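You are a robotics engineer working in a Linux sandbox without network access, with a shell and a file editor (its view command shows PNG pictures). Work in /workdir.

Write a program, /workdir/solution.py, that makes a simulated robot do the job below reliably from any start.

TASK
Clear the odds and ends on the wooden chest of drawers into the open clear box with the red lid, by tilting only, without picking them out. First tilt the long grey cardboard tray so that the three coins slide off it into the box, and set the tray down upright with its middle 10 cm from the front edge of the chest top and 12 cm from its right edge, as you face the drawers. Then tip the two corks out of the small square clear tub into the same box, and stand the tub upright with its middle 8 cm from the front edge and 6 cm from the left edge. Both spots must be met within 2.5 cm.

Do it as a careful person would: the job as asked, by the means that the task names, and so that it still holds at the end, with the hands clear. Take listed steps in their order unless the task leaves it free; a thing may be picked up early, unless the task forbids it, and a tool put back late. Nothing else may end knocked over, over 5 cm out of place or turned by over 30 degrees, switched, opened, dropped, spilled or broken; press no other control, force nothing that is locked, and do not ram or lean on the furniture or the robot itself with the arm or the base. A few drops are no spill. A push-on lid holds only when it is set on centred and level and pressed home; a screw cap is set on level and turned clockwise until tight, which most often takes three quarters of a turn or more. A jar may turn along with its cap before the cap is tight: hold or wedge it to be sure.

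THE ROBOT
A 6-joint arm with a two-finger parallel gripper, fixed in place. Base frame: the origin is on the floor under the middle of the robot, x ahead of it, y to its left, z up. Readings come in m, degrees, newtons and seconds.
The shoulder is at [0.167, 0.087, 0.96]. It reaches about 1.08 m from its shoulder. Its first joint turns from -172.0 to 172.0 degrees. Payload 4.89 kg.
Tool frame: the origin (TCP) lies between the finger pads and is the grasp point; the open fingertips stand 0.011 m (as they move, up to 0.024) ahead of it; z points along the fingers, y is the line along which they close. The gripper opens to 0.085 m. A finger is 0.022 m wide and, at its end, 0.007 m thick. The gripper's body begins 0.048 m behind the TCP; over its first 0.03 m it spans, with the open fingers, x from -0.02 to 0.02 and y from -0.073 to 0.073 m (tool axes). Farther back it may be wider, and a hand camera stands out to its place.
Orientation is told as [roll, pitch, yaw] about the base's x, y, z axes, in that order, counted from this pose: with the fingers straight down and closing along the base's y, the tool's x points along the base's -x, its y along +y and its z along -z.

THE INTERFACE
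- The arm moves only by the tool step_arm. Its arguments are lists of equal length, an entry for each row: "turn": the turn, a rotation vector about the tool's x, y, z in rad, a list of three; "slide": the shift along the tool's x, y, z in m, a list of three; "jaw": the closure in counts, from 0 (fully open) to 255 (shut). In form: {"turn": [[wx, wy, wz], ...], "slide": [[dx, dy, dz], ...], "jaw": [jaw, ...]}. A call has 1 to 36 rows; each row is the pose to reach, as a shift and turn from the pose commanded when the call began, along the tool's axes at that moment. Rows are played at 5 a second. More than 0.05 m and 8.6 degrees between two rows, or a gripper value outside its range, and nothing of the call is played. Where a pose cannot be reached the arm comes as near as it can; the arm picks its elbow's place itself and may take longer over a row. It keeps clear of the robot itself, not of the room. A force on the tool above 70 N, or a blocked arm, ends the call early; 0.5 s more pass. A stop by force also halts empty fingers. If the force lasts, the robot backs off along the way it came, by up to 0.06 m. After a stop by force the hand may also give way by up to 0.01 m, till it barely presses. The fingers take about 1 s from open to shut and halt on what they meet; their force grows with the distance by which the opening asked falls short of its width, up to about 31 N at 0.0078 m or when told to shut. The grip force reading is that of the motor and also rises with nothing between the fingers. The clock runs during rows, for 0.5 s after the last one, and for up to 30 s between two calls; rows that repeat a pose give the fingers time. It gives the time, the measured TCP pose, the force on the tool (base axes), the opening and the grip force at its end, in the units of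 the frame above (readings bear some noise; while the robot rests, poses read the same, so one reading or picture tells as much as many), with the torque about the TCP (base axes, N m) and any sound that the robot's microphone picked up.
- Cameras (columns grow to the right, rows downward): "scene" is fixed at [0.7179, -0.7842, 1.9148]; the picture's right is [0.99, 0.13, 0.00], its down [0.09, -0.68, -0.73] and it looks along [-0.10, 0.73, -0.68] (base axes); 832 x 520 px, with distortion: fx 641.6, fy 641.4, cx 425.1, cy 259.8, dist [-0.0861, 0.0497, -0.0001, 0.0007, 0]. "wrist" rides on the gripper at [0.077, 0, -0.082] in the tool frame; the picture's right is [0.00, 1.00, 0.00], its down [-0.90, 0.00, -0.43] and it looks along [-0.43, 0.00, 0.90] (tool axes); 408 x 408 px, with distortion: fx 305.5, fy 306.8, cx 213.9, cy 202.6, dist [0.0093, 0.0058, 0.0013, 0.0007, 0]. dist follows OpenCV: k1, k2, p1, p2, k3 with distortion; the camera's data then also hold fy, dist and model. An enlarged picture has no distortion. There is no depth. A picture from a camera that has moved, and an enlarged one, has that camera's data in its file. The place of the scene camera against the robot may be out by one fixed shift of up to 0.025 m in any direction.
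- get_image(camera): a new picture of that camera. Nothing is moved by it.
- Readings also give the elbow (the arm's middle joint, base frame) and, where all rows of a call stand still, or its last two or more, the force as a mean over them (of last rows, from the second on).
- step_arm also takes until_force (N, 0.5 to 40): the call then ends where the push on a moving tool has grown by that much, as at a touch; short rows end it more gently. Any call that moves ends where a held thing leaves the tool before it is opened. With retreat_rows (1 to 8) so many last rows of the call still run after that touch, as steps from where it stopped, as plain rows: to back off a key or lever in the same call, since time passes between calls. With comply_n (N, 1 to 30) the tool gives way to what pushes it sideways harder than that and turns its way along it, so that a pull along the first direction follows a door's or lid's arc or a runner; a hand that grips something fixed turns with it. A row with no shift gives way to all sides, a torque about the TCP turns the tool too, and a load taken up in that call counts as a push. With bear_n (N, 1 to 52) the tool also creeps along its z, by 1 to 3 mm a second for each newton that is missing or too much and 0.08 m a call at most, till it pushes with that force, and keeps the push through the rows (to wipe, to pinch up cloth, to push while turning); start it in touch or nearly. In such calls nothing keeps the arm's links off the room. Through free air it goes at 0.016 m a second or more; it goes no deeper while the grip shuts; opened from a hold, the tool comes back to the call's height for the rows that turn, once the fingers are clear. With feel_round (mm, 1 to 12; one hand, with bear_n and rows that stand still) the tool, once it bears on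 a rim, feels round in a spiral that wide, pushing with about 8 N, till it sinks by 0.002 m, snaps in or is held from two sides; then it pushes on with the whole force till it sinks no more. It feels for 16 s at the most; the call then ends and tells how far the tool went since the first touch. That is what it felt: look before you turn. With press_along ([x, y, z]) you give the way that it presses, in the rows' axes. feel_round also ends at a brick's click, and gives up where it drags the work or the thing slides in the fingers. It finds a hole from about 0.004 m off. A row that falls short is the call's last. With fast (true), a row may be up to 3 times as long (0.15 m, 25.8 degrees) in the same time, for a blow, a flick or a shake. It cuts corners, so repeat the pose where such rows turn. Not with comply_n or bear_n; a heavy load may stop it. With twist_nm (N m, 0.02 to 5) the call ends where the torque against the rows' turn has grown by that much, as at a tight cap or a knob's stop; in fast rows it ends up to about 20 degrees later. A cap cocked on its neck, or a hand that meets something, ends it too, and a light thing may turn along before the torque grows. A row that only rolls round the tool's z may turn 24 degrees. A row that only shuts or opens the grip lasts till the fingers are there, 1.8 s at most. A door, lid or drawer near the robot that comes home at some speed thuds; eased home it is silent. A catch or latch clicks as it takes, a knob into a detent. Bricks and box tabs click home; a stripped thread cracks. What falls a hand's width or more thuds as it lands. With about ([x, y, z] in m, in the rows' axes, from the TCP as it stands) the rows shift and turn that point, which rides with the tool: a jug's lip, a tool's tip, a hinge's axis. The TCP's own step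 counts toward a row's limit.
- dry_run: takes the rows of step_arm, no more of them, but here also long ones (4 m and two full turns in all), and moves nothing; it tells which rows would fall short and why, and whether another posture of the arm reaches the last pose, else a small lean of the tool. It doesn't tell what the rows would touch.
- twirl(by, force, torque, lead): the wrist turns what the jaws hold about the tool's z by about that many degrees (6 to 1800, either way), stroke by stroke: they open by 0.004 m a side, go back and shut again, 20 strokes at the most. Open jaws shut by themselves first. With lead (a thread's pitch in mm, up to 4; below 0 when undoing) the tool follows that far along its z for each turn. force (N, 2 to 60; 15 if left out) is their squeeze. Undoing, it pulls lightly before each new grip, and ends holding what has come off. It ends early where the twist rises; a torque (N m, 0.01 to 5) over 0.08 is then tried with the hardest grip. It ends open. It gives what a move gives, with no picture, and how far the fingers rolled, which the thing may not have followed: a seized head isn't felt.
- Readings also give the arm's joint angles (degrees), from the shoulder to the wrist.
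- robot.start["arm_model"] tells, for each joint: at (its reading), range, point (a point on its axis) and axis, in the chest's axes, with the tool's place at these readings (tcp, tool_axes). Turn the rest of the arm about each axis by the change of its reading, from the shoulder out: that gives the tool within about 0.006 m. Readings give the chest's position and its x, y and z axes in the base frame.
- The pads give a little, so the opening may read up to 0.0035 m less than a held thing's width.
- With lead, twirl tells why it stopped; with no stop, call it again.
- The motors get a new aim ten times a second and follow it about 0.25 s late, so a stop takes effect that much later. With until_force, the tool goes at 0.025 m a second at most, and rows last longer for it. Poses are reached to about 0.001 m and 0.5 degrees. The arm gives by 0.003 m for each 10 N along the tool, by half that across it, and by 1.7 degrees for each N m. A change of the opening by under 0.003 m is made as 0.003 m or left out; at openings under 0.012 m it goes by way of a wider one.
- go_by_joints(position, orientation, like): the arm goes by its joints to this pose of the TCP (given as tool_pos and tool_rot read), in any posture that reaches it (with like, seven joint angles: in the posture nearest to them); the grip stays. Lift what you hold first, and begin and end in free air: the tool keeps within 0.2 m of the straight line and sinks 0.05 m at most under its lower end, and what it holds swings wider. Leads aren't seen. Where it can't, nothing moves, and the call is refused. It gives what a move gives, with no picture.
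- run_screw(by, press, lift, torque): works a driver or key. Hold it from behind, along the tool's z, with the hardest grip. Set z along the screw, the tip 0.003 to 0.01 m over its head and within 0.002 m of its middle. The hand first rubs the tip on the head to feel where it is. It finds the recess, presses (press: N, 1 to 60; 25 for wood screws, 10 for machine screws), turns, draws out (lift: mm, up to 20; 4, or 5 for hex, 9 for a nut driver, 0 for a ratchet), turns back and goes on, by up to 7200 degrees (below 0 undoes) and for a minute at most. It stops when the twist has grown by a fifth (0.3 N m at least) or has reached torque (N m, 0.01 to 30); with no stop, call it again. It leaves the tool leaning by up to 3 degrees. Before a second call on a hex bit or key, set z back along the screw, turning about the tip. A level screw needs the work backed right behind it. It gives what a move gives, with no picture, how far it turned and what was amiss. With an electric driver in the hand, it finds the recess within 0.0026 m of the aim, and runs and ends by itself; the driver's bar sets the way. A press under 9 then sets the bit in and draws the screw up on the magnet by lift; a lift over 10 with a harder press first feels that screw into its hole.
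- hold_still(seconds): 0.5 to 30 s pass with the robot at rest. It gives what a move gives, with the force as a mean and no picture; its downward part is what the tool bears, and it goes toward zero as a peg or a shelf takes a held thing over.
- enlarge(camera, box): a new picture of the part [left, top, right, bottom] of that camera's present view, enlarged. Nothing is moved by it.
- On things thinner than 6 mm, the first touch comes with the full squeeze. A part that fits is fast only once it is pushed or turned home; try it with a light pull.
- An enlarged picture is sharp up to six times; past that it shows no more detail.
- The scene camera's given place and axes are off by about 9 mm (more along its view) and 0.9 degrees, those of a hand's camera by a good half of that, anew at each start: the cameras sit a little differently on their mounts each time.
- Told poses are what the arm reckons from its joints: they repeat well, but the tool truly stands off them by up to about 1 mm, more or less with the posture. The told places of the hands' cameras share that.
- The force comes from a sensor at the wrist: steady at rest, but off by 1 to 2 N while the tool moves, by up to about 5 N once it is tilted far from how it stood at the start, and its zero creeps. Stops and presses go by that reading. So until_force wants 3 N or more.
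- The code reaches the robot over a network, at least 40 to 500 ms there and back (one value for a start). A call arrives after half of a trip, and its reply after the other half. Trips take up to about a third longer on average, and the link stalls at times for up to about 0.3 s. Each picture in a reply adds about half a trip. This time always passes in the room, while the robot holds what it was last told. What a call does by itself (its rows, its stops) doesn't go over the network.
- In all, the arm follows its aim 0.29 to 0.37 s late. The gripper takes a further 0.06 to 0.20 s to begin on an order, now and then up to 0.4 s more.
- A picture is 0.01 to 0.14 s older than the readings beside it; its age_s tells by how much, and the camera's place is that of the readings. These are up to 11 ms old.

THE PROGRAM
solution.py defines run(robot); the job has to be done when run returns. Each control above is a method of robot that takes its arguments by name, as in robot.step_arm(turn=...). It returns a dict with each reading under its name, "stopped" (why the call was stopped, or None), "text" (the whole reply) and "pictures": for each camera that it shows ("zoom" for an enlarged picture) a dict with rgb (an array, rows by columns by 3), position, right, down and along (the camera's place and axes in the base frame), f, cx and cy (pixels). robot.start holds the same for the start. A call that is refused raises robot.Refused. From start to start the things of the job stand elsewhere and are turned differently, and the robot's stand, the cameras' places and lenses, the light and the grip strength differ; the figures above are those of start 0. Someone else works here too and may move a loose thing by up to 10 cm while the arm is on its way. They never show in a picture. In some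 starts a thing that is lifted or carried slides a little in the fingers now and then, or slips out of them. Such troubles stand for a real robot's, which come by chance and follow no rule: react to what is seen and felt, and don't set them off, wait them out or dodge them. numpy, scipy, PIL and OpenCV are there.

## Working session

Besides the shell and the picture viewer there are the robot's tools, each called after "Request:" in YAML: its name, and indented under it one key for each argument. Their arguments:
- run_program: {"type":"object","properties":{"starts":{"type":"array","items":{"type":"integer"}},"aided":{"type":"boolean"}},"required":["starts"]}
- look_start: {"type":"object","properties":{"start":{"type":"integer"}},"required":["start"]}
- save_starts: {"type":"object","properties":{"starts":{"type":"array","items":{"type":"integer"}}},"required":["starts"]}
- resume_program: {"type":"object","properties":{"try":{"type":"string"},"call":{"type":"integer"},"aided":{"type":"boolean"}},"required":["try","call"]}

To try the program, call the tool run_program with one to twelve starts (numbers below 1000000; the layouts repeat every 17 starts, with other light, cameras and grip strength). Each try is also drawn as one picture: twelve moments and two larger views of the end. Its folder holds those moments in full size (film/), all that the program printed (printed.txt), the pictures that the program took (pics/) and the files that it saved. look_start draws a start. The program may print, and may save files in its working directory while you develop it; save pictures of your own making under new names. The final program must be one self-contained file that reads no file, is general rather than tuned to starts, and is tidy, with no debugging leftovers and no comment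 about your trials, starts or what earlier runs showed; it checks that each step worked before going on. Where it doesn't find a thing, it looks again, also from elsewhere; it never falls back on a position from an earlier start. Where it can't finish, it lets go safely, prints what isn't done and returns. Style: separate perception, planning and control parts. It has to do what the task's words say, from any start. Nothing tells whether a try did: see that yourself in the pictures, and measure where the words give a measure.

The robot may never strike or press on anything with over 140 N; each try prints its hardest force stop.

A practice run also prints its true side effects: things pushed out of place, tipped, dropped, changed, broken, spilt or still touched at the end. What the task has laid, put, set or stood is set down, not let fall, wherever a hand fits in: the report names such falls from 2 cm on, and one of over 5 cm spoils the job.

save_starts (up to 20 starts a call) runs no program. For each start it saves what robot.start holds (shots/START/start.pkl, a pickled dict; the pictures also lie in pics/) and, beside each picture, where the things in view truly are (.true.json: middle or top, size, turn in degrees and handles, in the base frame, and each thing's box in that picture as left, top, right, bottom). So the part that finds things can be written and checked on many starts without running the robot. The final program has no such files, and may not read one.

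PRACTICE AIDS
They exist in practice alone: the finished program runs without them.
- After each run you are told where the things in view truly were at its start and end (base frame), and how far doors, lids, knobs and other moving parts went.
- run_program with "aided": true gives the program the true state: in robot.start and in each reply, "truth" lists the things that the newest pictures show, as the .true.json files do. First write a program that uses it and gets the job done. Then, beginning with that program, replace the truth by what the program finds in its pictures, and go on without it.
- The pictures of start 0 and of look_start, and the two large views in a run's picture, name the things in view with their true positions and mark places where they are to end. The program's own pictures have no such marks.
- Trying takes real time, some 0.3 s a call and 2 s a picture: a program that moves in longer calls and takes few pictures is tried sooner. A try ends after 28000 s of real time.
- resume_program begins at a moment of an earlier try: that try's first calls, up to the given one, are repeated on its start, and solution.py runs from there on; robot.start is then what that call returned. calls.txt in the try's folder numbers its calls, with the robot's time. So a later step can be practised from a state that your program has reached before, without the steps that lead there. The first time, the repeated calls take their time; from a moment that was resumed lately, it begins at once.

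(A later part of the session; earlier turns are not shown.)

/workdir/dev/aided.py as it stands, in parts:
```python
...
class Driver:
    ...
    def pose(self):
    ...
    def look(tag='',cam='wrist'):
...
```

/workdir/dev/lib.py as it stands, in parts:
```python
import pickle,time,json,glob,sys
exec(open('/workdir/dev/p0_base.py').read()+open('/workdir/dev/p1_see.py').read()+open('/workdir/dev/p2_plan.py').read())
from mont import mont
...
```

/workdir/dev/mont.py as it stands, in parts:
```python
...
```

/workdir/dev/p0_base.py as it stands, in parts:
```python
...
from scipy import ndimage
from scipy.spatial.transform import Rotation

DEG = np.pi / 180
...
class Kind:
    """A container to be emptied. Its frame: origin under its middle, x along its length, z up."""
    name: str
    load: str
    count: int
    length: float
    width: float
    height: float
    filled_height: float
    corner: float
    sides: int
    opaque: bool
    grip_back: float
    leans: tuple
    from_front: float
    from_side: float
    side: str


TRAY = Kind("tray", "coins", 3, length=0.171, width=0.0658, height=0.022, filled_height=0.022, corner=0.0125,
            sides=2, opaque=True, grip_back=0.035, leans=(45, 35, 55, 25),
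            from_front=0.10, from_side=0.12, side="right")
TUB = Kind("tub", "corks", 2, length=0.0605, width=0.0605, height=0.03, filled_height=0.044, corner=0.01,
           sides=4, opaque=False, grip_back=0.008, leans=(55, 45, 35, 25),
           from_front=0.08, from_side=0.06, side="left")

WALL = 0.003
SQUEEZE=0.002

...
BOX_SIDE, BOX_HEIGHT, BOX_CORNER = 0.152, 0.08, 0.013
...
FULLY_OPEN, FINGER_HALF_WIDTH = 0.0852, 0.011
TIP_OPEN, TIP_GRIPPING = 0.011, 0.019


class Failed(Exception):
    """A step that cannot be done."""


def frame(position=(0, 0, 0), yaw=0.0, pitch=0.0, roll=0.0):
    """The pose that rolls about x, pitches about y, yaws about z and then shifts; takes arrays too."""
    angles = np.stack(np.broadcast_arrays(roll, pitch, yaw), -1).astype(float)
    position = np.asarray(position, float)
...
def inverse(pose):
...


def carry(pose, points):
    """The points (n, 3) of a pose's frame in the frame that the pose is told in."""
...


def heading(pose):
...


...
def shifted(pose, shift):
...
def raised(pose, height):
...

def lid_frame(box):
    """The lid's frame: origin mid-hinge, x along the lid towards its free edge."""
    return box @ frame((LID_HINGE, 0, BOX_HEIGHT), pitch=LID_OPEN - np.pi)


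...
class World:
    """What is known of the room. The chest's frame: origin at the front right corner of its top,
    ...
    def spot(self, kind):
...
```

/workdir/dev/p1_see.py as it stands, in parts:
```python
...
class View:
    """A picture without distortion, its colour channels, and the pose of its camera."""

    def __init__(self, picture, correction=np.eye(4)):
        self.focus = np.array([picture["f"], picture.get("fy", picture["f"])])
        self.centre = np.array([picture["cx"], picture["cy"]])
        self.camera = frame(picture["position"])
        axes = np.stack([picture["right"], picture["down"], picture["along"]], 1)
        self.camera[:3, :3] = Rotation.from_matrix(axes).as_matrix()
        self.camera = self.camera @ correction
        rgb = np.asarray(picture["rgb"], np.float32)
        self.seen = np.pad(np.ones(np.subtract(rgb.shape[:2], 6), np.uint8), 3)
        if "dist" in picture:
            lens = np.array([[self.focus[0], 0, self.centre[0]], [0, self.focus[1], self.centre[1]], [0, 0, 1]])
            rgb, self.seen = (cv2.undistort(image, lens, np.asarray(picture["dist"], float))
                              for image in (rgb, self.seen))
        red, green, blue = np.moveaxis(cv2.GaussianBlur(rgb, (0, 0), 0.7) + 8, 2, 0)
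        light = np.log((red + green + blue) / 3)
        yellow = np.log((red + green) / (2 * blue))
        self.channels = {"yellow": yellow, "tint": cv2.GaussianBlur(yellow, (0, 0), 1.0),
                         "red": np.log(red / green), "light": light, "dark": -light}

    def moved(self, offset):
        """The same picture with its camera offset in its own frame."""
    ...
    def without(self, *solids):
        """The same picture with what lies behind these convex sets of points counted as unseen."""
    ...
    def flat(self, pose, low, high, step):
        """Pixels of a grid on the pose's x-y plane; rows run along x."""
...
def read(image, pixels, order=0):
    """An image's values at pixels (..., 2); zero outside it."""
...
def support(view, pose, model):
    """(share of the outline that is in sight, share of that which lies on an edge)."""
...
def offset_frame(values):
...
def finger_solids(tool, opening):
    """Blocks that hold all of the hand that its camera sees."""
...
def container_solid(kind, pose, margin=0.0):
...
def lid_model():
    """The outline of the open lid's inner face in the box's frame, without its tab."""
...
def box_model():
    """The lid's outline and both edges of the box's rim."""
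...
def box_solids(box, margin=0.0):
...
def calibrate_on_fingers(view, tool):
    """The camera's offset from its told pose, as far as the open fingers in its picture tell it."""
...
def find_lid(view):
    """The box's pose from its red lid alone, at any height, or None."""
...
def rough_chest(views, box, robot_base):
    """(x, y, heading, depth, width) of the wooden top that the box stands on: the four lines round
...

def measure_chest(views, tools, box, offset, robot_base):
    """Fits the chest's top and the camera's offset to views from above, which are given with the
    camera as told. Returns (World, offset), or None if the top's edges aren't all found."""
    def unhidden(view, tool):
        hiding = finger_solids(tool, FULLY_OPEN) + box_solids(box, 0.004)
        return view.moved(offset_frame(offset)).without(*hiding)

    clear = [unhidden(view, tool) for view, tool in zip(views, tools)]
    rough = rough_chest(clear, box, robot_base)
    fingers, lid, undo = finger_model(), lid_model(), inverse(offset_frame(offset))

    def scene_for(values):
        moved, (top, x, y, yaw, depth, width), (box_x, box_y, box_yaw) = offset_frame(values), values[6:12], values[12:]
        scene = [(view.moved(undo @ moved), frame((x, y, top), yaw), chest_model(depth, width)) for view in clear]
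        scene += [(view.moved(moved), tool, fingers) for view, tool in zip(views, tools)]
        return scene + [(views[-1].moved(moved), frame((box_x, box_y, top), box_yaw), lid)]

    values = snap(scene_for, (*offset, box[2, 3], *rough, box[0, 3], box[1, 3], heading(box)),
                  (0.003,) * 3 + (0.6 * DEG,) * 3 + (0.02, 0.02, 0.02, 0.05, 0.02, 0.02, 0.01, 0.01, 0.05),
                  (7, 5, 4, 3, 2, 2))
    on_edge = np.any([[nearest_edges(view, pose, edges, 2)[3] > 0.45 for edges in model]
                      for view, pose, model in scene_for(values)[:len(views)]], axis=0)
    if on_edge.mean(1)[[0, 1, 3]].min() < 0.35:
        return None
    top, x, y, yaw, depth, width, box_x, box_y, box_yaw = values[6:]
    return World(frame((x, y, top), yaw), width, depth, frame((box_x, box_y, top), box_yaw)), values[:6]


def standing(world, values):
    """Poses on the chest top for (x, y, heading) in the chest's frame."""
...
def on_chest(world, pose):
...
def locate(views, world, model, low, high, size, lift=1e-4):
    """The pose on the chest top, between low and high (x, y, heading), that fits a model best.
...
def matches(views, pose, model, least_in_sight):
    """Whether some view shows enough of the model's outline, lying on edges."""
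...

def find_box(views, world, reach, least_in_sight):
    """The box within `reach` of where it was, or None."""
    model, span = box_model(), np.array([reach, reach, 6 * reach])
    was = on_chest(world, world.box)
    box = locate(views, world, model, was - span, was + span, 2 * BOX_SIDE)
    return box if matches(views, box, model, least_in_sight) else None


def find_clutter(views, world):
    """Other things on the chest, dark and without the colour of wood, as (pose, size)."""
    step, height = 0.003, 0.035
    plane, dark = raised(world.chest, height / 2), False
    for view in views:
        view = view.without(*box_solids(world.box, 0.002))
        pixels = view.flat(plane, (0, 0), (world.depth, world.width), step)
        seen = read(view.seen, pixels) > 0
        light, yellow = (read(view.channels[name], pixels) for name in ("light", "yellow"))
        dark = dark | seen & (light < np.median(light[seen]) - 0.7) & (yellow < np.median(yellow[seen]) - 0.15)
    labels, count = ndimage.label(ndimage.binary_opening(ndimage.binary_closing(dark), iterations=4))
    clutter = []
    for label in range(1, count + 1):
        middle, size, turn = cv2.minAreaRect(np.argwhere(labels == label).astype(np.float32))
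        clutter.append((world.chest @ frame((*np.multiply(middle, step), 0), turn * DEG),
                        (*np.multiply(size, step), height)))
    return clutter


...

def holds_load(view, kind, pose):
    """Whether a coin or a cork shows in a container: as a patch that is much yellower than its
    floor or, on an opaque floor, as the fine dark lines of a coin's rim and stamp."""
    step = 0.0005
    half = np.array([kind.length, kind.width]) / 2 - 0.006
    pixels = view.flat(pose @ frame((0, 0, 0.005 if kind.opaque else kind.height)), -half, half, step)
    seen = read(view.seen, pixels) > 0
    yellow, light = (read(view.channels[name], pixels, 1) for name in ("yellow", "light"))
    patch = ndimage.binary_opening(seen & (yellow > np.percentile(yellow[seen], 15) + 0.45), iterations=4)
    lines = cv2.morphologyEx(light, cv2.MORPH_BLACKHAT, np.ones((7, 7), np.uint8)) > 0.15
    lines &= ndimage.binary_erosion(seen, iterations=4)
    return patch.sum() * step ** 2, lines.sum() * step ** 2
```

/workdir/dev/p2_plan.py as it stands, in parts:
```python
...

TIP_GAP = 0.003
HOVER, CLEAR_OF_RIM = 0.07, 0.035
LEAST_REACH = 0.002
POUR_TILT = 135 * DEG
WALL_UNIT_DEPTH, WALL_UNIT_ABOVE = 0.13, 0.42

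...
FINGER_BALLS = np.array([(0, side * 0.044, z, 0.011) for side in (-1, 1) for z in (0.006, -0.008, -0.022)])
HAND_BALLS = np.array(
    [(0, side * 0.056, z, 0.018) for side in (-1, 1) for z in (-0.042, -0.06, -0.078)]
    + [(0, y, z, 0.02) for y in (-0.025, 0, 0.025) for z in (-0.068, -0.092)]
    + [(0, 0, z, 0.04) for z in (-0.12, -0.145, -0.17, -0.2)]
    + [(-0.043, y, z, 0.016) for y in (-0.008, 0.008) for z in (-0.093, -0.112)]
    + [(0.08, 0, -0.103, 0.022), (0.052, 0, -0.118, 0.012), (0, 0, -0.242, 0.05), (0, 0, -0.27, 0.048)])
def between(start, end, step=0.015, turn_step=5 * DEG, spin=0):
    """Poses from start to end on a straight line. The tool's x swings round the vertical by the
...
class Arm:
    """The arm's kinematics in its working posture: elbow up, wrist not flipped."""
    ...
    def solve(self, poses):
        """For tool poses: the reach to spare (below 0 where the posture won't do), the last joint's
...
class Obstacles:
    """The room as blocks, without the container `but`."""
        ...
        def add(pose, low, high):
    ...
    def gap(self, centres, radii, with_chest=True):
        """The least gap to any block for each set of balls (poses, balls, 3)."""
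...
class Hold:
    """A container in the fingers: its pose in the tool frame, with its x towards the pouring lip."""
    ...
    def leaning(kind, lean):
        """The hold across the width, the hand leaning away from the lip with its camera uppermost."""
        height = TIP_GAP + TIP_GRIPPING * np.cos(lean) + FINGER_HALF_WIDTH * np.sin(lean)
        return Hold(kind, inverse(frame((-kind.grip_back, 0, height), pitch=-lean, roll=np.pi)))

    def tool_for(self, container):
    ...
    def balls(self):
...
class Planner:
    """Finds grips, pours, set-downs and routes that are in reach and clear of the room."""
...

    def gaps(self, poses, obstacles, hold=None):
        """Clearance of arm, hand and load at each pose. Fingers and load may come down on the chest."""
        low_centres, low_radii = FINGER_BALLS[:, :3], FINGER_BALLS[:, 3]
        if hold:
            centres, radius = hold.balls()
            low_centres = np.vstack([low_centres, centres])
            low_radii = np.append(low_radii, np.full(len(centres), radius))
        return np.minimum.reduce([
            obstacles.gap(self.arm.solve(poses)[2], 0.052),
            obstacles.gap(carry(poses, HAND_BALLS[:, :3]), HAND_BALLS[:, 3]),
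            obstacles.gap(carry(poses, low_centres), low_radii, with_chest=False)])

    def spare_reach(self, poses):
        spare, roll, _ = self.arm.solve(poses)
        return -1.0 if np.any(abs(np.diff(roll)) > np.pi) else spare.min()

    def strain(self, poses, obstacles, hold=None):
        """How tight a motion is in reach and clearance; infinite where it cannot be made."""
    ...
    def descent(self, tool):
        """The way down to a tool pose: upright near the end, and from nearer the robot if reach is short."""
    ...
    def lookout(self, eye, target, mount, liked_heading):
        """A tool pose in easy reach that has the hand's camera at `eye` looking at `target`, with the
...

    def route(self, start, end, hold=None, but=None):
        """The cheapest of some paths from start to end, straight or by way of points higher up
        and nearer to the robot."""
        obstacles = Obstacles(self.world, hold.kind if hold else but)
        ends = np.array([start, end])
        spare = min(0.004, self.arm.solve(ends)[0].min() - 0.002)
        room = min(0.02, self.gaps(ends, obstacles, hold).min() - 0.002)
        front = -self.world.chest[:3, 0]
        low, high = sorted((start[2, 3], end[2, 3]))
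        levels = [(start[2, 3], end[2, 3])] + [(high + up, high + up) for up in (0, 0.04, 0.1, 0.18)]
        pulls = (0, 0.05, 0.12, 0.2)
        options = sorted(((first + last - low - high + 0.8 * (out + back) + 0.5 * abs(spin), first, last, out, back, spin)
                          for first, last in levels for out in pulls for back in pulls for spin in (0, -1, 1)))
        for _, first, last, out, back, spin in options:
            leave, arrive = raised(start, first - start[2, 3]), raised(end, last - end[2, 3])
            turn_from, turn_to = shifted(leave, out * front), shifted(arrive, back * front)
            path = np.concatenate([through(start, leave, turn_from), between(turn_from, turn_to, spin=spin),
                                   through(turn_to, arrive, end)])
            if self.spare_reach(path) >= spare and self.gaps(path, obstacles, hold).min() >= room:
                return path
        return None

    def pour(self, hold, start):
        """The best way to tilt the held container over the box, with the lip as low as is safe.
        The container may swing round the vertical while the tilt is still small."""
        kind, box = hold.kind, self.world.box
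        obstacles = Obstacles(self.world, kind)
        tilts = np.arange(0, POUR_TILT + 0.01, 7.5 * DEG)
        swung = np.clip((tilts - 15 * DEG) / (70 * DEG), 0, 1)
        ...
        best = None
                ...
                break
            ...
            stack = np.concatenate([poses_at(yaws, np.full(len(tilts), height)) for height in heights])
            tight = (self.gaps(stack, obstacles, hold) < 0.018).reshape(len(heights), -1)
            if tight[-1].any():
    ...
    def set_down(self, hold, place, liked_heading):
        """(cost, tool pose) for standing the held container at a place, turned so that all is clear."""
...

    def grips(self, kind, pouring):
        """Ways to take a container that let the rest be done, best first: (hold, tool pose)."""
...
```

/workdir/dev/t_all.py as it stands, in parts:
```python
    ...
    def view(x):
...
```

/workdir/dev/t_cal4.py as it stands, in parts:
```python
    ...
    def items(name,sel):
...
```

```bash
cd /workdir/dev && python - <<'E'
s=open('p1_see.py').read()
a=s.index('def holds_load')
s=s[:a]+'''def holds_load(view, kind, pose):
    """Whether a coin or a cork shows in a container: as a patch that is much yellower than its
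    floor or, on an opaque floor, as the fine dark lines of a coin's rim and stamp."""
    step = 0.0005
    half = np.array([kind.length, kind.width]) / 2 - 2 * WALL
    pixels = view.flat(pose @ frame((0, 0, 0.005 if kind.opaque else kind.height)), -half, half, step)
    seen = read(view.seen, pixels) > 0
    yellow, light = (read(view.channels[name], pixels, 1) for name in ("yellow", "light"))
    patch = ndimage.grey_erosion((yellow - np.percentile(yellow[seen], 15)) * seen, (17, 17)).max()
    if not kind.opaque:
        return patch > 0.4
    lines = cv2.morphologyEx(light, cv2.MORPH_BLACKHAT, np.ones((7, 7), np.uint8)) > 0.15
    return patch > 0.65 or np.sum(lines & ndimage.binary_erosion(seen, iterations=4)) * step ** 2 > 35e-6
'''
a=s.index('def find_box'); b=s.index('def find_clutter')
s=s[:a]+'''def find_box(views, world):
    """The box anywhere near where it was, from its lid in views from high above; None if it isn't seen."""
    was, span = on_chest(world, world.box), np.array([0.132, 0.132, 0.8])
    box = locate(views, world, lid_model(), was - span, was + span, 2 * BOX_SIDE)
    return box if matches(views, box, lid_model(), 0.5) else None


def recheck_box(view, world):
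    """The box's pose after a close view of a part of it: the known pose unless another fits better.
    None if the view speaks against the known pose and shows no other."""
    model, was = box_model(), on_chest(world, world.box)
    near, far = (locate([view], world, model, was - span, was + span, 2 * BOX_SIDE, 0.002)
                 for span in np.array([(0, 0, 0), (0.108, 0.108, 0.5)]))
    (in_sight, on_edge), (far_in_sight, far_on_edge) = (support(view, pose, model) for pose in (near, far))
    if far_in_sight > 0.25 and far_on_edge > max(0.5, on_edge + 0.1) and apart(far, world.box, BOX_SIDE) > 0.008:
        return standing(world, on_chest(world, far))
    return None if in_sight > 0.25 and on_edge < 0.25 else world.box


'''+s[b:]
open('p1_see.py','w').write(s)
s=open('p0_base.py').read()
s=s.replace('''def lid_frame''','''def apart(pose, other, size):
    """How far a thing of this size moves, at most, between two poses."""
    turn = Rotation.from_matrix(pose[:3, :3].T @ other[:3, :3]).magnitude()
    return np.linalg.norm(pose[:3, 3] - other[:3, 3]) + turn * size / 2


def lid_frame''')
s=s.replace("grip_back=0.035","grip_back=0.008")
s=s.replace('''class Failed(Exception):
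    """A step that cannot be done."""
''','''class Failed(Exception):
    """A step that cannot be done."""


class Upset(Exception):
    """Something unforeseen, after which the step is begun again from a new look."""
''')
open('p0_base.py','w').write(s)

s=open('p2_plan.py').read()
a=s.index('    def gaps('); b=s.index('    def spare_reach')
s=s[:a]+'''    def gaps(self, poses, obstacles, hold=None, sagging=False):
        """Clearance of arm, hand and load at each pose. Fingers and load may come down on the chest.
        A sagging load is also taken as having slid down in the fingers, most at its ends."""
        gaps = [obstacles.gap(self.arm.solve(poses)[2], 0.052),
                obstacles.gap(carry(poses, HAND_BALLS[:, :3]), HAND_BALLS[:, 3]),
                obstacles.gap(carry(poses, FINGER_BALLS[:, :3]), FINGER_BALLS[:, 3], with_chest=False)]
        if hold:
            centres, radius = hold.balls()
            load = carry(poses, centres)
            gaps.append(obstacles.gap(load, radius, with_chest=False))
            if sagging:
                load[..., 2] -= SAG + SAG_TURN * np.linalg.norm(load[..., :2] - poses[:, None, :2, 3], axis=-1)
                gaps.append(obstacles.gap(load, radius, with_chest=False))
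        return np.minimum.reduce(gaps)

'''+s[b:]
s=s.replace("POUR_TILT = 135 * DEG","POUR_TILT = 135 * DEG\nSAG, SAG_TURN = 0.006, 7 * DEG")
a=s.index('    def route('); b=s.index('    def pour(')
s=s[:a]+'''    def route(self, start, end, hold=None):
        """The shortest and lowest of some paths from start to end, straight or by way of points
        higher up and nearer to the robot. A load stays over the chest if it can. None if all are blocked."""
        obstacles = Obstacles(self.world, hold.kind if hold else None)
        ends = np.array([start, end])
        spare = min(0.004, self.arm.solve(ends)[0].min() - 0.002)
        room = min(0.018, self.gaps(ends, obstacles, hold, True).min() - 0.002)
        front, high = -self.world.chest[:3, 0], ends[:, 2, 3].max()

        def vias(pose):
            heights = {pose[2, 3], *(high + up for up in (0, 0.04, 0.1, 0.18))}
            return [shifted(raised(pose, height - pose[2, 3]), pull * front)
                    for height in heights for pull in (0, 0.03, 0.07, 0.12, 0.2)]

        options = []
        for leave, arrive in product(vias(start), vias(end)):
            places = np.array([start, leave, arrive, end])[:, :3, 3]
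            cost = np.linalg.norm(np.diff(places, axis=0), axis=1).sum() + 0.5 * (places[:, 2].sum() - 4 * high)
            if hold and carry(inverse(self.world.chest), places)[1:3, 0].min() < 0.04:
                cost += 0.5
            options += [(cost + 0.3 * abs(spin), leave, arrive, spin) for spin in (0, -1, 1)]
        for _, leave, arrive, spin in sorted(options, key=lambda option: option[0]):
            path = np.concatenate([between(start, leave), between(leave, arrive, spin=spin), between(arrive, end)])
            if self.spare_reach(path) >= spare and self.gaps(path, obstacles, hold, True).min() >= room:
                return path
        return None

'''+s[b:]
s=s.replace("tight = (self.gaps(stack, obstacles, hold) < 0.018)","tight = (self.gaps(stack, obstacles, hold, True) < 0.018)")
open('p2_plan.py','w').write(s)
E
cat > t_plan2.py <<'E'
from lib import *
np.set_printoptions(precision=0,suppress=True,linewidth=220)
for s,c in((0,(.68,-.09)),(1,(.63,-.09)),(2,(.63,-.14))):
    st=pickle.load(open(f'/workdir/shots/{s}/start.pkl','rb')); arm=Arm(st); ch=frame((*c,.885))
    w=World(ch,.6,.425,ch@frame((.17,.3,0)),{TRAY:ch@frame((.25,.1,0),np.pi/2),TUB:ch@frame((.08,.47,0))},[(ch@frame((.26,.44,0)),(.11,.087,.035))])
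    pl=Planner(arm,w)
    for kind in(TRAY,TUB):
        t0=time.time(); g=pl.grips(kind,True); t1=time.time()
        hold,tool=g[0]; down=pl.descent(tool); pour=pl.pour(hold,tool)
        C=pour.poses@hold.pose; lip=carry(C,[(kind.length/2,0,kind.height)])[:,0]
        r=pl.route(down[0],pour.poses[0],hold); t2=time.time()
        _,t3=pl.set_down(hold,w.spot(kind),heading(C[0])); r2=pl.route(pour.poses[0],pl.descent(t3)[0],hold)
        print(s,kind.name,len(g),'lean',round(np.arccos(-tool[2,2])/DEG),'head',round(heading(tool@hold.pose)/DEG),round(heading(C[0])/DEG),round(heading(C[9])/DEG),'set',round(heading(t3@hold.pose)/DEG),'t %.1f %.1f %.1f'%(t1-t0,t2-t1,time.time()-t2))
        print('   lip',(lip[::2,2]-.965)*1e3,'spare',arm.solve(pour.poses)[0][::2]*1e3)
        for q in(r,r2): print('   route',None if q is None else ' '.join(str(p) for p in carry(inverse(ch),q[:,:3,3])[np.linspace(0,len(q)-1,6).astype(int)]*1e3))
        w.things[kind]=t3@hold.pose
E
python t_plan2.py
```

```text
0 tray 3 lean 45 head 90 75 142 set 90 t 1.1 0.2 0.1
   lip [ 55.  48.  38.  28.  18.   8.  -5. -18. -25. -15.] spare [167. 136.  50.  16.  38. 104. 184. 235. 257. 247.]
   route [235.  92.  94.] [220.  92. 136.] [205.  92. 177.] [184. 125. 164.] [155. 169. 146.] [141. 190. 137.]
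   route [141. 190. 137.] [141. 190. 137.] [127. 164. 137.] [107. 125. 137.] [100. 112. 137.] [100. 112.  94.]
0 tub 2 lean 55 head 0 -30 -98 set 0 t 1.4 0.3 0.0
   lip [65. 55. 45. 35. 28. 25. 26. 39. 52. 65.] spare [228. 202. 114.  56.  43.  78. 139. 181. 210. 207.]
   route [ 72. 470.  93.] [ 72. 470. 138.] [ 82. 442. 138.] [ 96. 400. 138.] [110. 357. 138.] [120. 329. 138.]
   route [120. 329. 138.] [113. 357. 138.] [101. 413. 138.] [ 88. 470. 138.] [ 75. 526. 138.] [ 72. 540.  93.]
1 tray 3 lean 45 head 90 90 146 set 90 t 1.4 0.2 0.1
   lip [ 55.  48.  38.  35.  25.  12.  -1. -14. -25. -15.] spare [131. 120.  62.  47.  80. 149. 228. 280. 302. 291.]
   route [250.  92.  94.] [235.  92. 136.] [220.  92. 177.] [201. 127. 162.] [182. 163. 147.] [170. 186. 137.]
   route [170. 186. 137.] [170. 186. 137.] [140. 155. 137.] [120. 133. 137.] [100. 112. 137.] [100. 112.  94.]
1 tub 4 lean 55 head 0 -15 -60 set 0 t 2.5 0.2 0.1
   lip [65. 55. 45. 35. 25. 25. 16. 29. 42. 55.] spare [316. 283. 208. 142. 100.  84.  95.  84.  65.  29.]
   route [ 72. 470.  93.] [ 72. 470. 138.] [ 80. 442. 138.] [ 95. 385. 138.] [106. 343. 138.] [114. 315. 138.]
   route [114. 315. 138.] [109. 343. 138.] [ 98. 399. 138.] [ 85. 470. 138.] [ 75. 526. 138.] [ 72. 540.  93.]
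2 tray 3 lean 45 head 90 90 146 set 90 t 1.5 0.2 0.1
   lip [ 55.  48.  38.  35.  25.  12.  -1. -14. -25. -15.] spare [121. 115.  63.  54.  91. 163. 244. 299. 324. 316.]
   route [250.  92.  94.] [235.  92. 136.] [220.  92. 177.] [201. 127. 162.] [182. 163. 147.] [170. 186. 137.]
   route [170. 186. 137.] [170. 186. 137.] [140. 155. 137.] [120. 133. 137.] [100. 112. 137.] [100. 112.  94.]
2 tub 4 lean 55 head -90 105 94 set 75 t 2.7 0.6 0.1
   lip [85. 72. 59. 46. 33. 20.  6. -5.  8. 15.] spare [ 45.  61.  85.  99. 105. 101.  91.  80.  55.  12.]
   route [ 80. 478.  93.] [-40. 478.  93.] [ -5. 400. 115.] [ 27. 329. 134.] [ 62. 251. 156.] [185. 244. 158.]
   route [185. 244. 158.] [180. 257. 193.] [151. 336. 164.] [127. 401. 141.] [ 97. 480. 112.] [ 78. 532.  93.]
```

```bash
cd /workdir/dev && python - <<'E'
s=open('p2_plan.py').read()
a=s.index('    def grips(')
s=s[:a]+'''    def exposure(self, path):
        """The cost of carrying a load along a path: its length, and much more beyond the chest's edge."""
        if path is None:
            return np.inf
        places = carry(inverse(self.world.chest), path[:, :3, 3])
        return np.linalg.norm(np.diff(places, axis=0), axis=1) @ np.where(places[1:, 0] < 0.04, 20, 4)

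    def grip(self, kind, pouring):
        """The best way to take a container that lets the rest be done: (hold, tool pose), or None."""
        obstacles = Obstacles(self.world, kind)
        best, least = None, np.inf
        for (rank, lean), side in product(enumerate(kind.leans), range(kind.sides)):
            container = self.world.things[kind] @ frame(yaw=2 * np.pi * side / kind.sides)
            hold = Hold.leaning(kind, lean * DEG)
            tool = hold.tool_for(container)
            way_down = self.descent(tool)
            cost = 0.5 * rank + self.strain(way_down, obstacles)
            if cost < least:
                cost += self.set_down(hold, self.world.spot(kind), heading(container))[0]
            if cost < least and pouring:
                pour = self.pour(hold, tool)
                cost += pour.cost if pour else np.inf
                if cost < least:
                    cost += self.exposure(self.route(way_down[0], pour.poses[0], hold))
            if cost < least:
                best, least = (hold, tool), cost
        return best

    def way_back(self, pour, hold):
        """The pour backwards, as much higher as suits the hold as it now is."""
        obstacles = Obstacles(self.world, hold.kind)
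        options = [raised(pour.poses[::-1], height) for height in (0.02, 0.01, 0.03, 0, 0.045)]
        return min(options, key=lambda poses: self.strain(poses, obstacles, hold))
'''
s=s.replace("for up in (0, 0.04, 0.1, 0.18)","for up in (0, 0.02, 0.05, 0.1, 0.18)")
s=s.replace('''            cost = np.linalg.norm(np.diff(places, axis=0), axis=1).sum() + 0.5 * (places[:, 2].sum() - 4 * high)
            if hold and carry(inverse(self.world.chest), places)[1:3, 0].min() < 0.04:
                cost += 0.5
''','''            cost = np.linalg.norm(np.diff(places, axis=0), axis=1).sum() + 0.5 * places[:, 2].sum()
            if hold and carry(inverse(self.world.chest), places)[1:3, 0].min() < 0.04:
                cost += 0.5
''')
open('p2_plan.py','w').write(s)
s=open('t_plan2.py').read()
s=s.replace("g=pl.grips(kind,True)","g=[pl.grip(kind,True)]")
open('t_plan2.py','w').write(s)
E
python t_plan2.py
```

```text
0 tray 1 lean 45 head 90 75 142 set 90 t 1.5 0.3 0.1
   lip [ 55.  48.  38.  28.  18.   8.  -5. -18. -25. -15.] spare [167. 136.  50.  16.  38. 104. 184. 235. 257. 247.]
   route [235.  92.  94.] [217.  92. 132.] [205.  92. 157.] [181. 129. 150.] [157. 166. 142.] [141. 190. 137.]
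   route [141. 190. 137.] [141. 190. 137.] [127. 164. 137.] [107. 125. 137.] [100. 112. 137.] [100. 112.  94.]
0 tub 1 lean 55 head 0 -30 -98 set 0 t 2.2 0.3 0.1
   lip [65. 55. 45. 35. 28. 25. 26. 39. 52. 65.] spare [228. 202. 114.  56.  43.  78. 139. 181. 210. 207.]
   route [ 72. 470.  93.] [ 72. 470. 138.] [ 82. 442. 138.] [ 96. 400. 138.] [110. 357. 138.] [120. 329. 138.]
   route [120. 329. 138.] [117. 342. 154.] [105. 395. 138.] [ 93. 448. 121.] [ 81. 500. 105.] [ 72. 540.  93.]
1 tray 1 lean 45 head 90 90 146 set 90 t 1.6 0.3 0.1
   lip [ 55.  48.  38.  35.  25.  12.  -1. -14. -25. -15.] spare [131. 120.  62.  47.  80. 149. 228. 280. 302. 291.]
   route [250.  92.  94.] [232.  92. 132.] [220.  92. 157.] [201. 127. 150.] [182. 163. 142.] [170. 186. 137.]
   route [170. 186. 137.] [170. 186. 137.] [140. 155. 137.] [120. 133. 137.] [100. 112. 137.] [100. 112.  94.]
1 tub 1 lean 55 head 0 -15 -60 set 0 t 3.9 0.3 0.1
   lip [65. 55. 45. 35. 25. 25. 16. 29. 42. 55.] spare [316. 283. 208. 142. 100.  84.  95.  84.  65.  29.]
   route [ 72. 470.  93.] [ 72. 470. 138.] [ 80. 442. 138.] [ 95. 385. 138.] [106. 343. 138.] [114. 315. 138.]
   route [114. 315. 138.] [111. 329. 154.] [101. 385. 138.] [ 90. 442. 121.] [ 80. 498. 105.] [ 72. 540.  93.]
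2 tray 1 lean 45 head 90 90 146 set 90 t 2.4 0.3 0.1
   lip [ 55.  48.  38.  35.  25.  12.  -1. -14. -25. -15.] spare [121. 115.  63.  54.  91. 163. 244. 299. 324. 316.]
   route [250.  92.  94.] [232.  92. 132.] [220.  92. 157.] [201. 127. 150.] [182. 163. 142.] [170. 186. 137.]
   route [170. 186. 137.] [170. 186. 137.] [140. 155. 137.] [120. 133. 137.] [100. 112. 137.] [100. 112.  94.]
2 tub 1 lean 55 head 0 -30 -64 set 0 t 4.0 0.2 0.1
   lip [65. 55. 45. 35. 28. 25. 16. 29. 42. 55.] spare [294. 265. 201. 146. 109.  94.  97.  82.  58.  23.]
   route [ 72. 470.  93.] [ 72. 470. 138.] [ 82. 442. 138.] [ 96. 400. 138.] [110. 357. 138.] [120. 329. 138.]
   route [120. 329. 138.] [117. 342. 154.] [105. 395. 138.] [ 93. 448. 121.] [ 81. 500. 105.] [ 72. 540.  93.]
```

```bash
cd /workdir/dev && cat > p3_control.py <<'E'

# ======================================================================================
# Control
# ======================================================================================

FREE_SPEED, CARRY_SPEED, CLOSE_SPEED = 0.2, 0.1, 0.06
ROW_TIME, ROWS = 0.2, 24
METRES_PER_COUNT = 0.000335
ON_SPOT, NEAR_SPOT = 0.012, 0.018
ATTEMPTS = 6

# Where the hand's camera looks down from: shift to the left of the middle, and height over the chest.
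LOOKOUTS = (((0.06, 0.54), (-0.05, 0.54)), ((0.18, 0.48), (-0.18, 0.48)), ((0.12, 0.38), (-0.12, 0.38)))


def tool_pose(reading):
    roll, pitch, yaw = np.array(reading["tool_rot"]) * DEG
    return frame(reading["tool_pos"], yaw, pitch, roll) @ frame(pitch=np.pi)


class Driver:
    """Moves the arm and the fingers."""

    def __init__(self, robot):
        self.robot, self.reading, self.jaw = robot, robot.start, 0

    @property
    def pose(self):
        return tool_pose(self.reading)

    @property
    def opening(self):
        return self.reading["opening"]

    def gripping(self):
        """Whether something keeps the fingers from the opening asked."""
        return self.jaw > 0 and self.opening > FULLY_OPEN - self.jaw * METRES_PER_COUNT + 0.0008

    def play(self, poses, **options):
        """One call of rows; tells whether it was stopped."""
        rows = inverse(self.pose) @ poses
        self.reading = self.robot.step_arm(turn=Rotation.from_matrix(rows[:, :3, :3]).as_rotvec().tolist(),
                                           slide=rows[:, :3, 3].tolist(), jaw=[self.jaw] * len(rows), **options)
        return bool(self.reading["stopped"])

    def set_opening(self, opening):
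        self.jaw = round((FULLY_OPEN - opening) / METRES_PER_COUNT)
        self.play(np.array([self.pose] * 3))

    def follow(self, path, speed, turn_speed=35 * DEG, **options):
        """Goes smoothly along a path; tells whether it was stopped on the way."""
        path = np.concatenate([self.pose[None], path])
        turns = Rotation.from_matrix(path[:, :3, :3])
        steps = np.maximum(np.linalg.norm(np.diff(path[:, :3, 3], axis=0), axis=1) / speed,
                           (turns[:-1].inv() * turns[1:]).magnitude() / turn_speed)
        times = np.append(0, np.cumsum(steps + 1e-6))
        calls = int(times[-1] / (ROWS * ROW_TIME)) + 1
        count = int(times[-1] / calls / ROW_TIME) + 3
        pace = np.minimum(np.minimum(np.arange(1, count + 1), np.arange(count, 0, -1)), 3)
        for call in range(calls):
            at = np.minimum((call + np.cumsum(pace) / pace.sum()) / calls, 1) * times[-1]
            rows = frame(np.stack([np.interp(at, times, path[:, axis, 3]) for axis in range(3)], 1))
            rows[:, :3, :3] = Slerp(times, turns)(at).as_matrix()
            if self.play(rows, **options):
                return True
        return False


class Eyes:
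    """Takes pictures, and keeps the calibration of the hand's camera."""

    def __init__(self, robot):
        self.robot, self.offset = robot, np.zeros(6)
        self.mount = inverse(tool_pose(robot.start)) @ View(robot.start["pictures"]["wrist"]).camera

    def take(self, camera):
        return View(self.robot.get_image(camera=camera)["pictures"][camera])

    def tool_of(self, told):
        return told.camera @ inverse(self.mount)

    def calibrated(self, told):
        return told.moved(offset_frame(self.offset))

    def beyond_hand(self, told, opening):
        return self.calibrated(told).without(*finger_solids(self.tool_of(told), opening))


class Job:
    """The steps of the job, each checked by sight or touch."""

    def __init__(self, robot):
        self.driver, self.eyes, self.arm = Driver(robot), Eyes(robot), Arm(robot.start)
        self.world = self.hold = None
        self.grip_opening = {kind: kind.grip_opening for kind in KINDS}
        self.emptied = set()

    @property
    def planner(self):
        return Planner(self.arm, self.world)

    # ---- moving

    def move(self, path, speed, turn_speed=35 * DEG, **options):
        """Follows a path on which nothing is to be touched or lost."""
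        stopped = self.driver.follow(path, speed, turn_speed, **options)
        if self.hold and not self.driver.gripping():
            kind, self.hold = self.hold.kind, None
            raise Upset(f"the {kind.name} slipped out of the fingers")
        if stopped:
            raise Upset("the hand was stopped on its way")
        if np.linalg.norm(self.driver.pose[:3, 3] - path[-1, :3, 3]) > 0.008:
            raise Upset("the hand fell short of its aim")

    def travel(self, tool):
        path = self.planner.route(self.driver.pose, tool, self.hold)
        if path is None:
            raise Upset("no free way was found")
        self.move(path, CARRY_SPEED if self.hold else FREE_SPEED)

    def rise(self):
        """Takes the hand straight up, clear of what stands under it."""
        pose = self.driver.pose
        lacking = self.world.top + HOVER + 0.02 - pose[2, 3]
        if lacking > 0:
            self.driver.follow(self.planner.descent(pose)[::-1], CLOSE_SPEED, until_force=10)

    # ---- looking

    def look_down(self, lookouts):
        """Pictures of the chest from these lookouts, with the camera as told."""
        chest, views = self.world.chest, []
        for shift, height in lookouts:
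            across = self.world.width / 2 + shift
            eye, target = carry(chest, [(0.07, across, height), (0.13, across, 0)])
            tool = self.planner.lookout(eye, target, self.eyes.mount, heading(chest))
            if tool is not None and self.planner.route(self.driver.pose, tool) is not None:
                self.travel(tool)
                views.append(self.eyes.take("wrist"))
        return views

    def spot_box(self):
        """The box's rough pose from its lid, with the arm swung aside until a camera shows it."""
        start, pivot = self.driver.pose, frame(self.arm.base)
        for swing in np.array([0, 30, -30, 60, -60]) * DEG:
            if swing:
                self.move(between(self.driver.pose, pivot @ frame(yaw=swing) @ inverse(pivot) @ start), FREE_SPEED)
            for camera in ("scene", "wrist"):
                box = find_lid(self.eyes.take(camera))
                if box is not None and np.linalg.norm(box[:3, 3] - self.arm.base) < 1.2:
                    return box
        raise Failed("the box with the red lid was not found")

    def find_chest(self):
        """Measures the chest and calibrates the hand's camera; returns the pictures that did it."""
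        box = self.spot_box()
        away = box[:2, 3] - self.arm.base[:2]
        around_box = frame(box[:3, 3], np.arctan2(away[1], away[0])) @ frame((-0.17, -0.3, 0))
        self.world, views = World(around_box, 0.6, 0.45, box), []
        for lookouts in LOOKOUTS:
            views += self.look_down(lookouts)
            measured = measure_chest(views, [self.eyes.tool_of(view) for view in views], self.arm.base)
            if measured:
                self.world, self.eyes.offset = measured
                return views
        raise Failed("the edges of the chest top were not found")

    def take_stock(self, told, kinds):
        """Finds the box, the clutter and the containers in views from above; tells whether the box
        and these kinds were all there."""
        world, views = self.world, [self.eyes.beyond_hand(view, FULLY_OPEN) for view in told]
        box = find_box(views, world) if views else None
        if box is None:
            return False
        world.box, world.things = box, {}
        world.clutter = find_clutter(views, world)
        for kind in KINDS:
            pose = find_container(views, world, kind)
            if pose is not None:
                world.things[kind] = pose
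        return all(kind in world.things for kind in kinds)

    def survey(self, kinds):
        """Looks down from one pair of lookouts after another till the box and these kinds are found."""
        if not any(self.take_stock(self.look_down(lookouts), kinds) for lookouts in LOOKOUTS):
            raise Failed("the box or a container was not found standing on the chest")

    def check_box(self, view):
        """Follows the box if a close view shows it elsewhere; tells whether it did."""
        was, box = self.world.box, recheck_box(view, self.world)
        if box is None:
            raise Upset("the box is not where it was")
        self.world.box = box
        return box is not was

    def look_at(self, kind, near):
        """Finds a standing container from close by, and whether it is empty."""
        told = self.eyes.take("wrist")
        view = self.eyes.beyond_hand(told, self.driver.opening)
        pose = find_container([view], self.world, kind, near, lift=0.004)
        if pose is None:
            raise Upset(f"the {kind.name} is not where it was")
        self.world.things[kind] = pose
        return pose, not holds_load(view, kind, pose)

    def look_at_hold(self):
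        """Follows the held container's slide in the fingers, and the box; tells whether either has
        moved, and whether the container is empty."""
        told, (kind, was) = self.eyes.take("wrist"), (self.hold.kind, self.hold.pose)
        view, tool = self.eyes.calibrated(told), self.eyes.tool_of(told)
        pose = find_in_hand(view, tool, kind, was)
        slid = pose is not None and apart(pose, was, kind.length) > 0.006
        if slid:
            self.hold = Hold(kind, pose)
        container = tool @ self.hold.pose
        rest = self.eyes.beyond_hand(told, self.driver.opening).without(container_solid(kind, container, 0.003))
        return self.check_box(rest) or slid, not holds_load(view, kind, container)

    # ---- handling

    def pick_up(self, kind):
        for _ in range(3):
            grip = self.planner.grip(kind, pouring=kind not in self.emptied)
            if grip is None:
                raise Failed(f"no way was found to take the {kind.name}")
            hold, tool = grip
            self.travel(self.planner.descent(tool)[0])
            container, _ = self.look_at(kind, tool @ hold.pose)
            if apart(container, tool @ hold.pose, kind.length) < 0.015:
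                break
        way_down = self.planner.descent(hold.tool_for(container))
        self.move(way_down, CLOSE_SPEED, until_force=6)
        if apart(self.look_at(kind, container)[0], container, kind.length) > 0.006:
            raise Upset(f"the {kind.name} is not squarely between the fingers")
        self.driver.set_opening(self.grip_opening[kind])
        if not self.driver.gripping() or abs(self.driver.opening - kind.width) > 0.007:
            raise Upset(f"the fingers missed the {kind.name}")
        self.grip_opening[kind] = min(self.grip_opening[kind], self.driver.opening - PAD_GIVE)
        self.hold = hold
        self.move(way_down[::-1], CLOSE_SPEED)
        self.look_at_hold()

    def pour(self):
        """Tilts the held container over the box and back; tells whether it is empty then."""
        for _ in range(3):
            pour = self.planner.pour(self.hold, self.driver.pose)
            if pour is None:
                raise Upset("no way was found to tilt with this hold")
            self.travel(pour.poses[0])
            if not self.look_at_hold()[0]:
                break
        else:
            raise Upset("things did not come to rest over the box")
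        self.move(pour.poses, CARRY_SPEED, 25 * DEG)
        self.look_at_hold()
        self.move(self.planner.way_back(pour, self.hold), CARRY_SPEED)
        return self.look_at_hold()[1]

    def set_down(self, place):
        """Stands the held container at a place; returns where it is seen to stand and whether it is empty."""
        kind = self.hold.kind
        for _ in range(3):
            tool = self.planner.set_down(self.hold, place, heading(self.driver.pose @ self.hold.pose))[1]
            if tool is None:
                raise Failed(f"there is no room to stand the {kind.name}")
            way_down = self.planner.descent(tool)
            self.travel(way_down[0])
            if not self.look_at_hold()[0]:
                break
        self.move(way_down[way_down[:, 2, 3] > tool[2, 3] + 0.02], CLOSE_SPEED)
        self.world.things[kind] = tool @ self.hold.pose
        self.let_go(raised(tool, -0.015))
        self.move(way_down[way_down[:, 2, 3] > self.driver.pose[2, 3] - 0.001][::-1], CLOSE_SPEED)
        return self.look_at(kind, self.world.things[kind])

    def let_go(self, lowest):
        """Lowers the held container until it touches, at most to this tool pose, and opens."""
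        self.driver.follow(between(self.driver.pose, lowest), 0.01, until_force=4)
        self.driver.set_opening(FULLY_OPEN)
        self.hold = None

    def off_spot(self, kind):
        return np.linalg.norm((self.world.things[kind][:3, 3] - self.world.spot(kind))[:2])

    def empty_and_stand(self, kind):
        """One go at emptying a container and standing it on its spot; tells whether both are done."""
        self.pick_up(kind)
        if kind not in self.emptied and (self.pour() or self.pour()):
            self.emptied.add(kind)
        if not self.set_down(self.world.spot(kind))[1]:
            self.emptied.discard(kind)
        return kind in self.emptied and self.off_spot(kind) < ON_SPOT

    def free_hand(self):
        """Stands what is held back where it was taken from, and leaves the hand open and clear."""
        if self.hold:
            try:
                place = self.world.things[self.hold.kind][:3, 3]
                tool = self.planner.set_down(self.hold, place, heading(self.driver.pose @ self.hold.pose))[1]
                if tool is not None:
                    self.travel(self.planner.descent(tool)[0])
                    self.move(self.planner.descent(tool)[:-3], CLOSE_SPEED, until_force=6)
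            except Upset as upset:
                print(f"Note: {upset}.")
        if self.hold:
            self.let_go(raised(self.driver.pose, self.world.top - self.driver.pose[2, 3]))
        if self.driver.jaw:
            self.driver.set_opening(FULLY_OPEN)
        if self.world:
            self.rise()

    def clear(self, kind):
        for _ in range(ATTEMPTS):
            try:
                if kind not in self.world.things:
                    self.survey([kind])
                if self.empty_and_stand(kind):
                    return
            except Upset as upset:
                print(f"Note: {upset}; looking again.")
                self.free_hand()
                self.survey([kind])
        raise Failed(f"the {kind.name} could not be emptied and stood on its spot")

    def undone(self):
        """What is left of the job, in words."""
        left = []
        for kind in KINDS:
            if kind not in self.emptied:
                left.append(f"tipping the {kind.load} out of the {kind.name}")
            if not (self.world and kind in self.world.things and self.off_spot(kind) < NEAR_SPOT):
                left.append(f"standing the {kind.name} on its spot")
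        return left

    def work(self):
        self.take_stock(self.find_chest(), KINDS)
        for kind in KINDS:
            self.clear(kind)
        for _ in range(2):
            self.survey(KINDS)
            astray = [kind for kind in KINDS if self.off_spot(kind) > NEAR_SPOT]
            if not astray:
                break
            for kind in astray:
                self.clear(kind)


def run(robot):
    job = Job(robot)
    try:
        job.work()
    except (Failed, Upset, robot.Refused) as trouble:
        print(f"Stopping: {trouble}.")
        job.free_hand()
    print("Not done: " + "; ".join(job.undone()) + "." if job.undone() else "Done.")
E
python - <<'E'
s=open('p0_base.py').read()
s=s.replace("import Rotation","import Rotation, Slerp")
s=s.replace("    grip_back: float\n","    grip_opening: float\n").replace("    count: int\n","")
s=s.replace('"coins", 3,','"coins",').replace('"corks", 2,','"corks",')
s=s.replace("opaque=True, grip_back=0.008","opaque=True, grip_opening=0.0604").replace("opaque=False, grip_back=0.008","opaque=False, grip_opening=0.052")
s=s.replace("WALL = 0.003\n","KINDS = (TRAY, TUB)\nWALL = 0.003\n").replace("TIP_OPEN, TIP_GRIPPING = 0.011, 0.019","TIP_GRIPPING, PAD_GIVE = 0.019, 0.0032")
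open('p0_base.py','w').write(s)
s=open('p2_plan.py').read()
s=s.replace("kind.grip_back","GRIP_BACK").replace("TIP_GAP = 0.003","TIP_GAP, GRIP_BACK = 0.003, 0.008")
open('p2_plan.py','w').write(s)
s=open('p1_see.py').read()
a=s.index('def measure_chest'); b=s.index('    fingers, lid, undo')
s=s[:a]+'''def measure_chest(views, tools, robot_base):
    """Fits the chest's top, the box and the camera's offset to views from above, which are given with
    the camera as told. Returns (World, offset), or None if the lid or the top's edges aren't found."""
    if not views:
        return None
    offset = np.median([calibrate_on_fingers(view, tool) for view, tool in zip(views, tools)], axis=0)
    boxes = (find_lid(view.moved(offset_frame(offset))) for view in views[::-1])
    box = next((box for box in boxes if box is not None), None)
    if box is None:
        return None
    clear = [view.moved(offset_frame(offset)).without(*finger_solids(tool, FULLY_OPEN), *box_solids(box, 0.004))
             for view, tool in zip(views, tools)]
    rough = rough_chest(clear, box, robot_base)
'''+s[b:]
s=s.replace("return scene + [(views[-1].moved(moved), frame((box_x, box_y, top), box_yaw), lid)]","return scene + [(view.moved(moved), frame((box_x, box_y, top), box_yaw), lid) for view in views]")
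s=s.replace("def __init__(self, picture, correction=np.eye(4)):","def __init__(self, picture):").replace("        self.camera = self.camera @ correction\n","")
open('p1_see.py','w').write(s)
E
cat > debug.py <<'E'

# ---------------- development wrapper
import pickle as _pk, builtins as _bi, time as _time
_LF=open('log.txt','w')
def LOG(*a): _bi.print(*a,file=_LF,flush=True)
_S={'shots':[],'truth':[],'clock':0,'last':{}}
_NM={'tray':'egg tray','tub':'small tub'}
def print(*a): LOG('PRINT',*a); _bi.print(*a)
def _tr(n):
    t=[t for t in _S['truth'] if t['name']==n]; return t[0] if t else None
class _Proxy:
    def __init__(s,r): s.r=r; s.start=r.start; s.Refused=r.Refused; s.rd=r.start
    def step_arm(s,**k):
        r=s.r.step_arm(**k); s.rd=r; _S['clock']=r['clock']
        LOG('  step %.1f'%r['clock'],len(k['jaw']),'jaw',k['jaw'][0],r['tool_pos'],r['tool_rot'],'op',r['opening'],r['grasp_force'],'F',r['wrist_force'],('STOP '+r['stopped'][:110]) if r['stopped'] else '',('HEARD '+str(r['heard'])) if 'heard' in r else '')
        return r
    def get_image(s,**k):
        r=s.r.get_image(**k); _S['truth']=r.get('truth',[])
        import sys; f=sys._getframe(2); tag=f.f_code.co_name+'/'+f.f_back.f_code.co_name
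        _S['shots'].append((tag,tool_pose(s.rd),r,s.rd['opening']))
        LOG('  pic',len(_S['shots'])-1,tag,[(t['name'][:4],t['centre']) for t in _S['truth'] if t['name'] in('coin','cork')] and '')
        for t in _S['truth']:
            if t['name'] in('leftovers box','battery charger'):
                if t['name'] in _S['last'] and np.linalg.norm(np.subtract(_S['last'][t['name']],t['centre']))>0.002: LOG('MOVED',t)
                _S['last'][t['name']]=t['centre']
        return r
def _err(kind,p):
    t=_tr(_NM[kind.name])
    if p is None: return 'NONE'
    return '%s h%.1f t%.1f'%(np.round(p[:3,3]*1e3).astype(int),heading(p)/DEG,np.arccos(min(p[2,2],1))/DEG)+('' if t is None else ' err %s truetilt %s'%(np.round((carry(p,[(0,0,kind.height/2)])[0]-t['centre'])*1e3,1),t['tilt']))
_fc,_fh,_hl,_rb,_mc=find_container,find_in_hand,holds_load,recheck_box,measure_chest
def find_container(views,world,kind,near=None,lift=1e-4):
    p=_fc(views,world,kind,near,lift); LOG('CONT',kind.name,_err(kind,p)); return p
def find_in_hand(view,tool,kind,was):
    p=_fh(view,tool,kind,was)
    d=None if p is None else p@inverse(was)
    LOG('HAND',kind.name,_err(kind,None if p is None else tool@p),'' if p is None else 'slide %s turn %.1f apart %.1f'%(np.round((tool[:3,:3]@d[:3,3])*1e3,1),Rotation.from_matrix(d[:3,:3]).as_rotvec()[1]/DEG,apart(p,was,kind.length)*1e3)); return p
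def holds_load(view,kind,pose):
    r=_hl(view,kind,pose); LOG('LOAD',kind.name,r); return r
def recheck_box(view,world):
    b=_rb(view,world)
    if b is not world.box: LOG('BOX',None if b is None else (np.round(b[:3,3]*1e3),heading(b)/DEG),_tr('leftovers box'))
    return b
def measure_chest(*a):
    r=_mc(*a); LOG('CHEST',r and (np.round(r[0].chest[:3,3]*1e3),round(heading(r[0].chest)/DEG,1),round(r[0].width*1e3),round(r[0].depth*1e3),np.round(r[0].box[:3,3]*1e3))); _S['meas']=r and (r[0].chest,r[0].width,r[0].depth,r[0].box,r[1]); return r
_run=run
def run(robot):
    try: _run(_Proxy(robot))
    finally: _pk.dump((_S['shots'],_S.get('meas'),{k:v for k,v in robot.start.items()}),open('shots.pkl','wb'))
E
cat > build.sh <<'E'
#!/bin/bash
cd /workdir/dev
if [ "$1" = final ]; then cat p0_base.py p1_see.py p2_plan.py p3_control.py > ../solution.py; else cat p0_base.py p1_see.py p2_plan.py p3_control.py debug.py > ../solution.py; fi
python -m py_compile ../solution.py && wc -l ../solution.py
E
chmod +x build.sh; ./build.sh
```

```text
1349 ../solution.py
```

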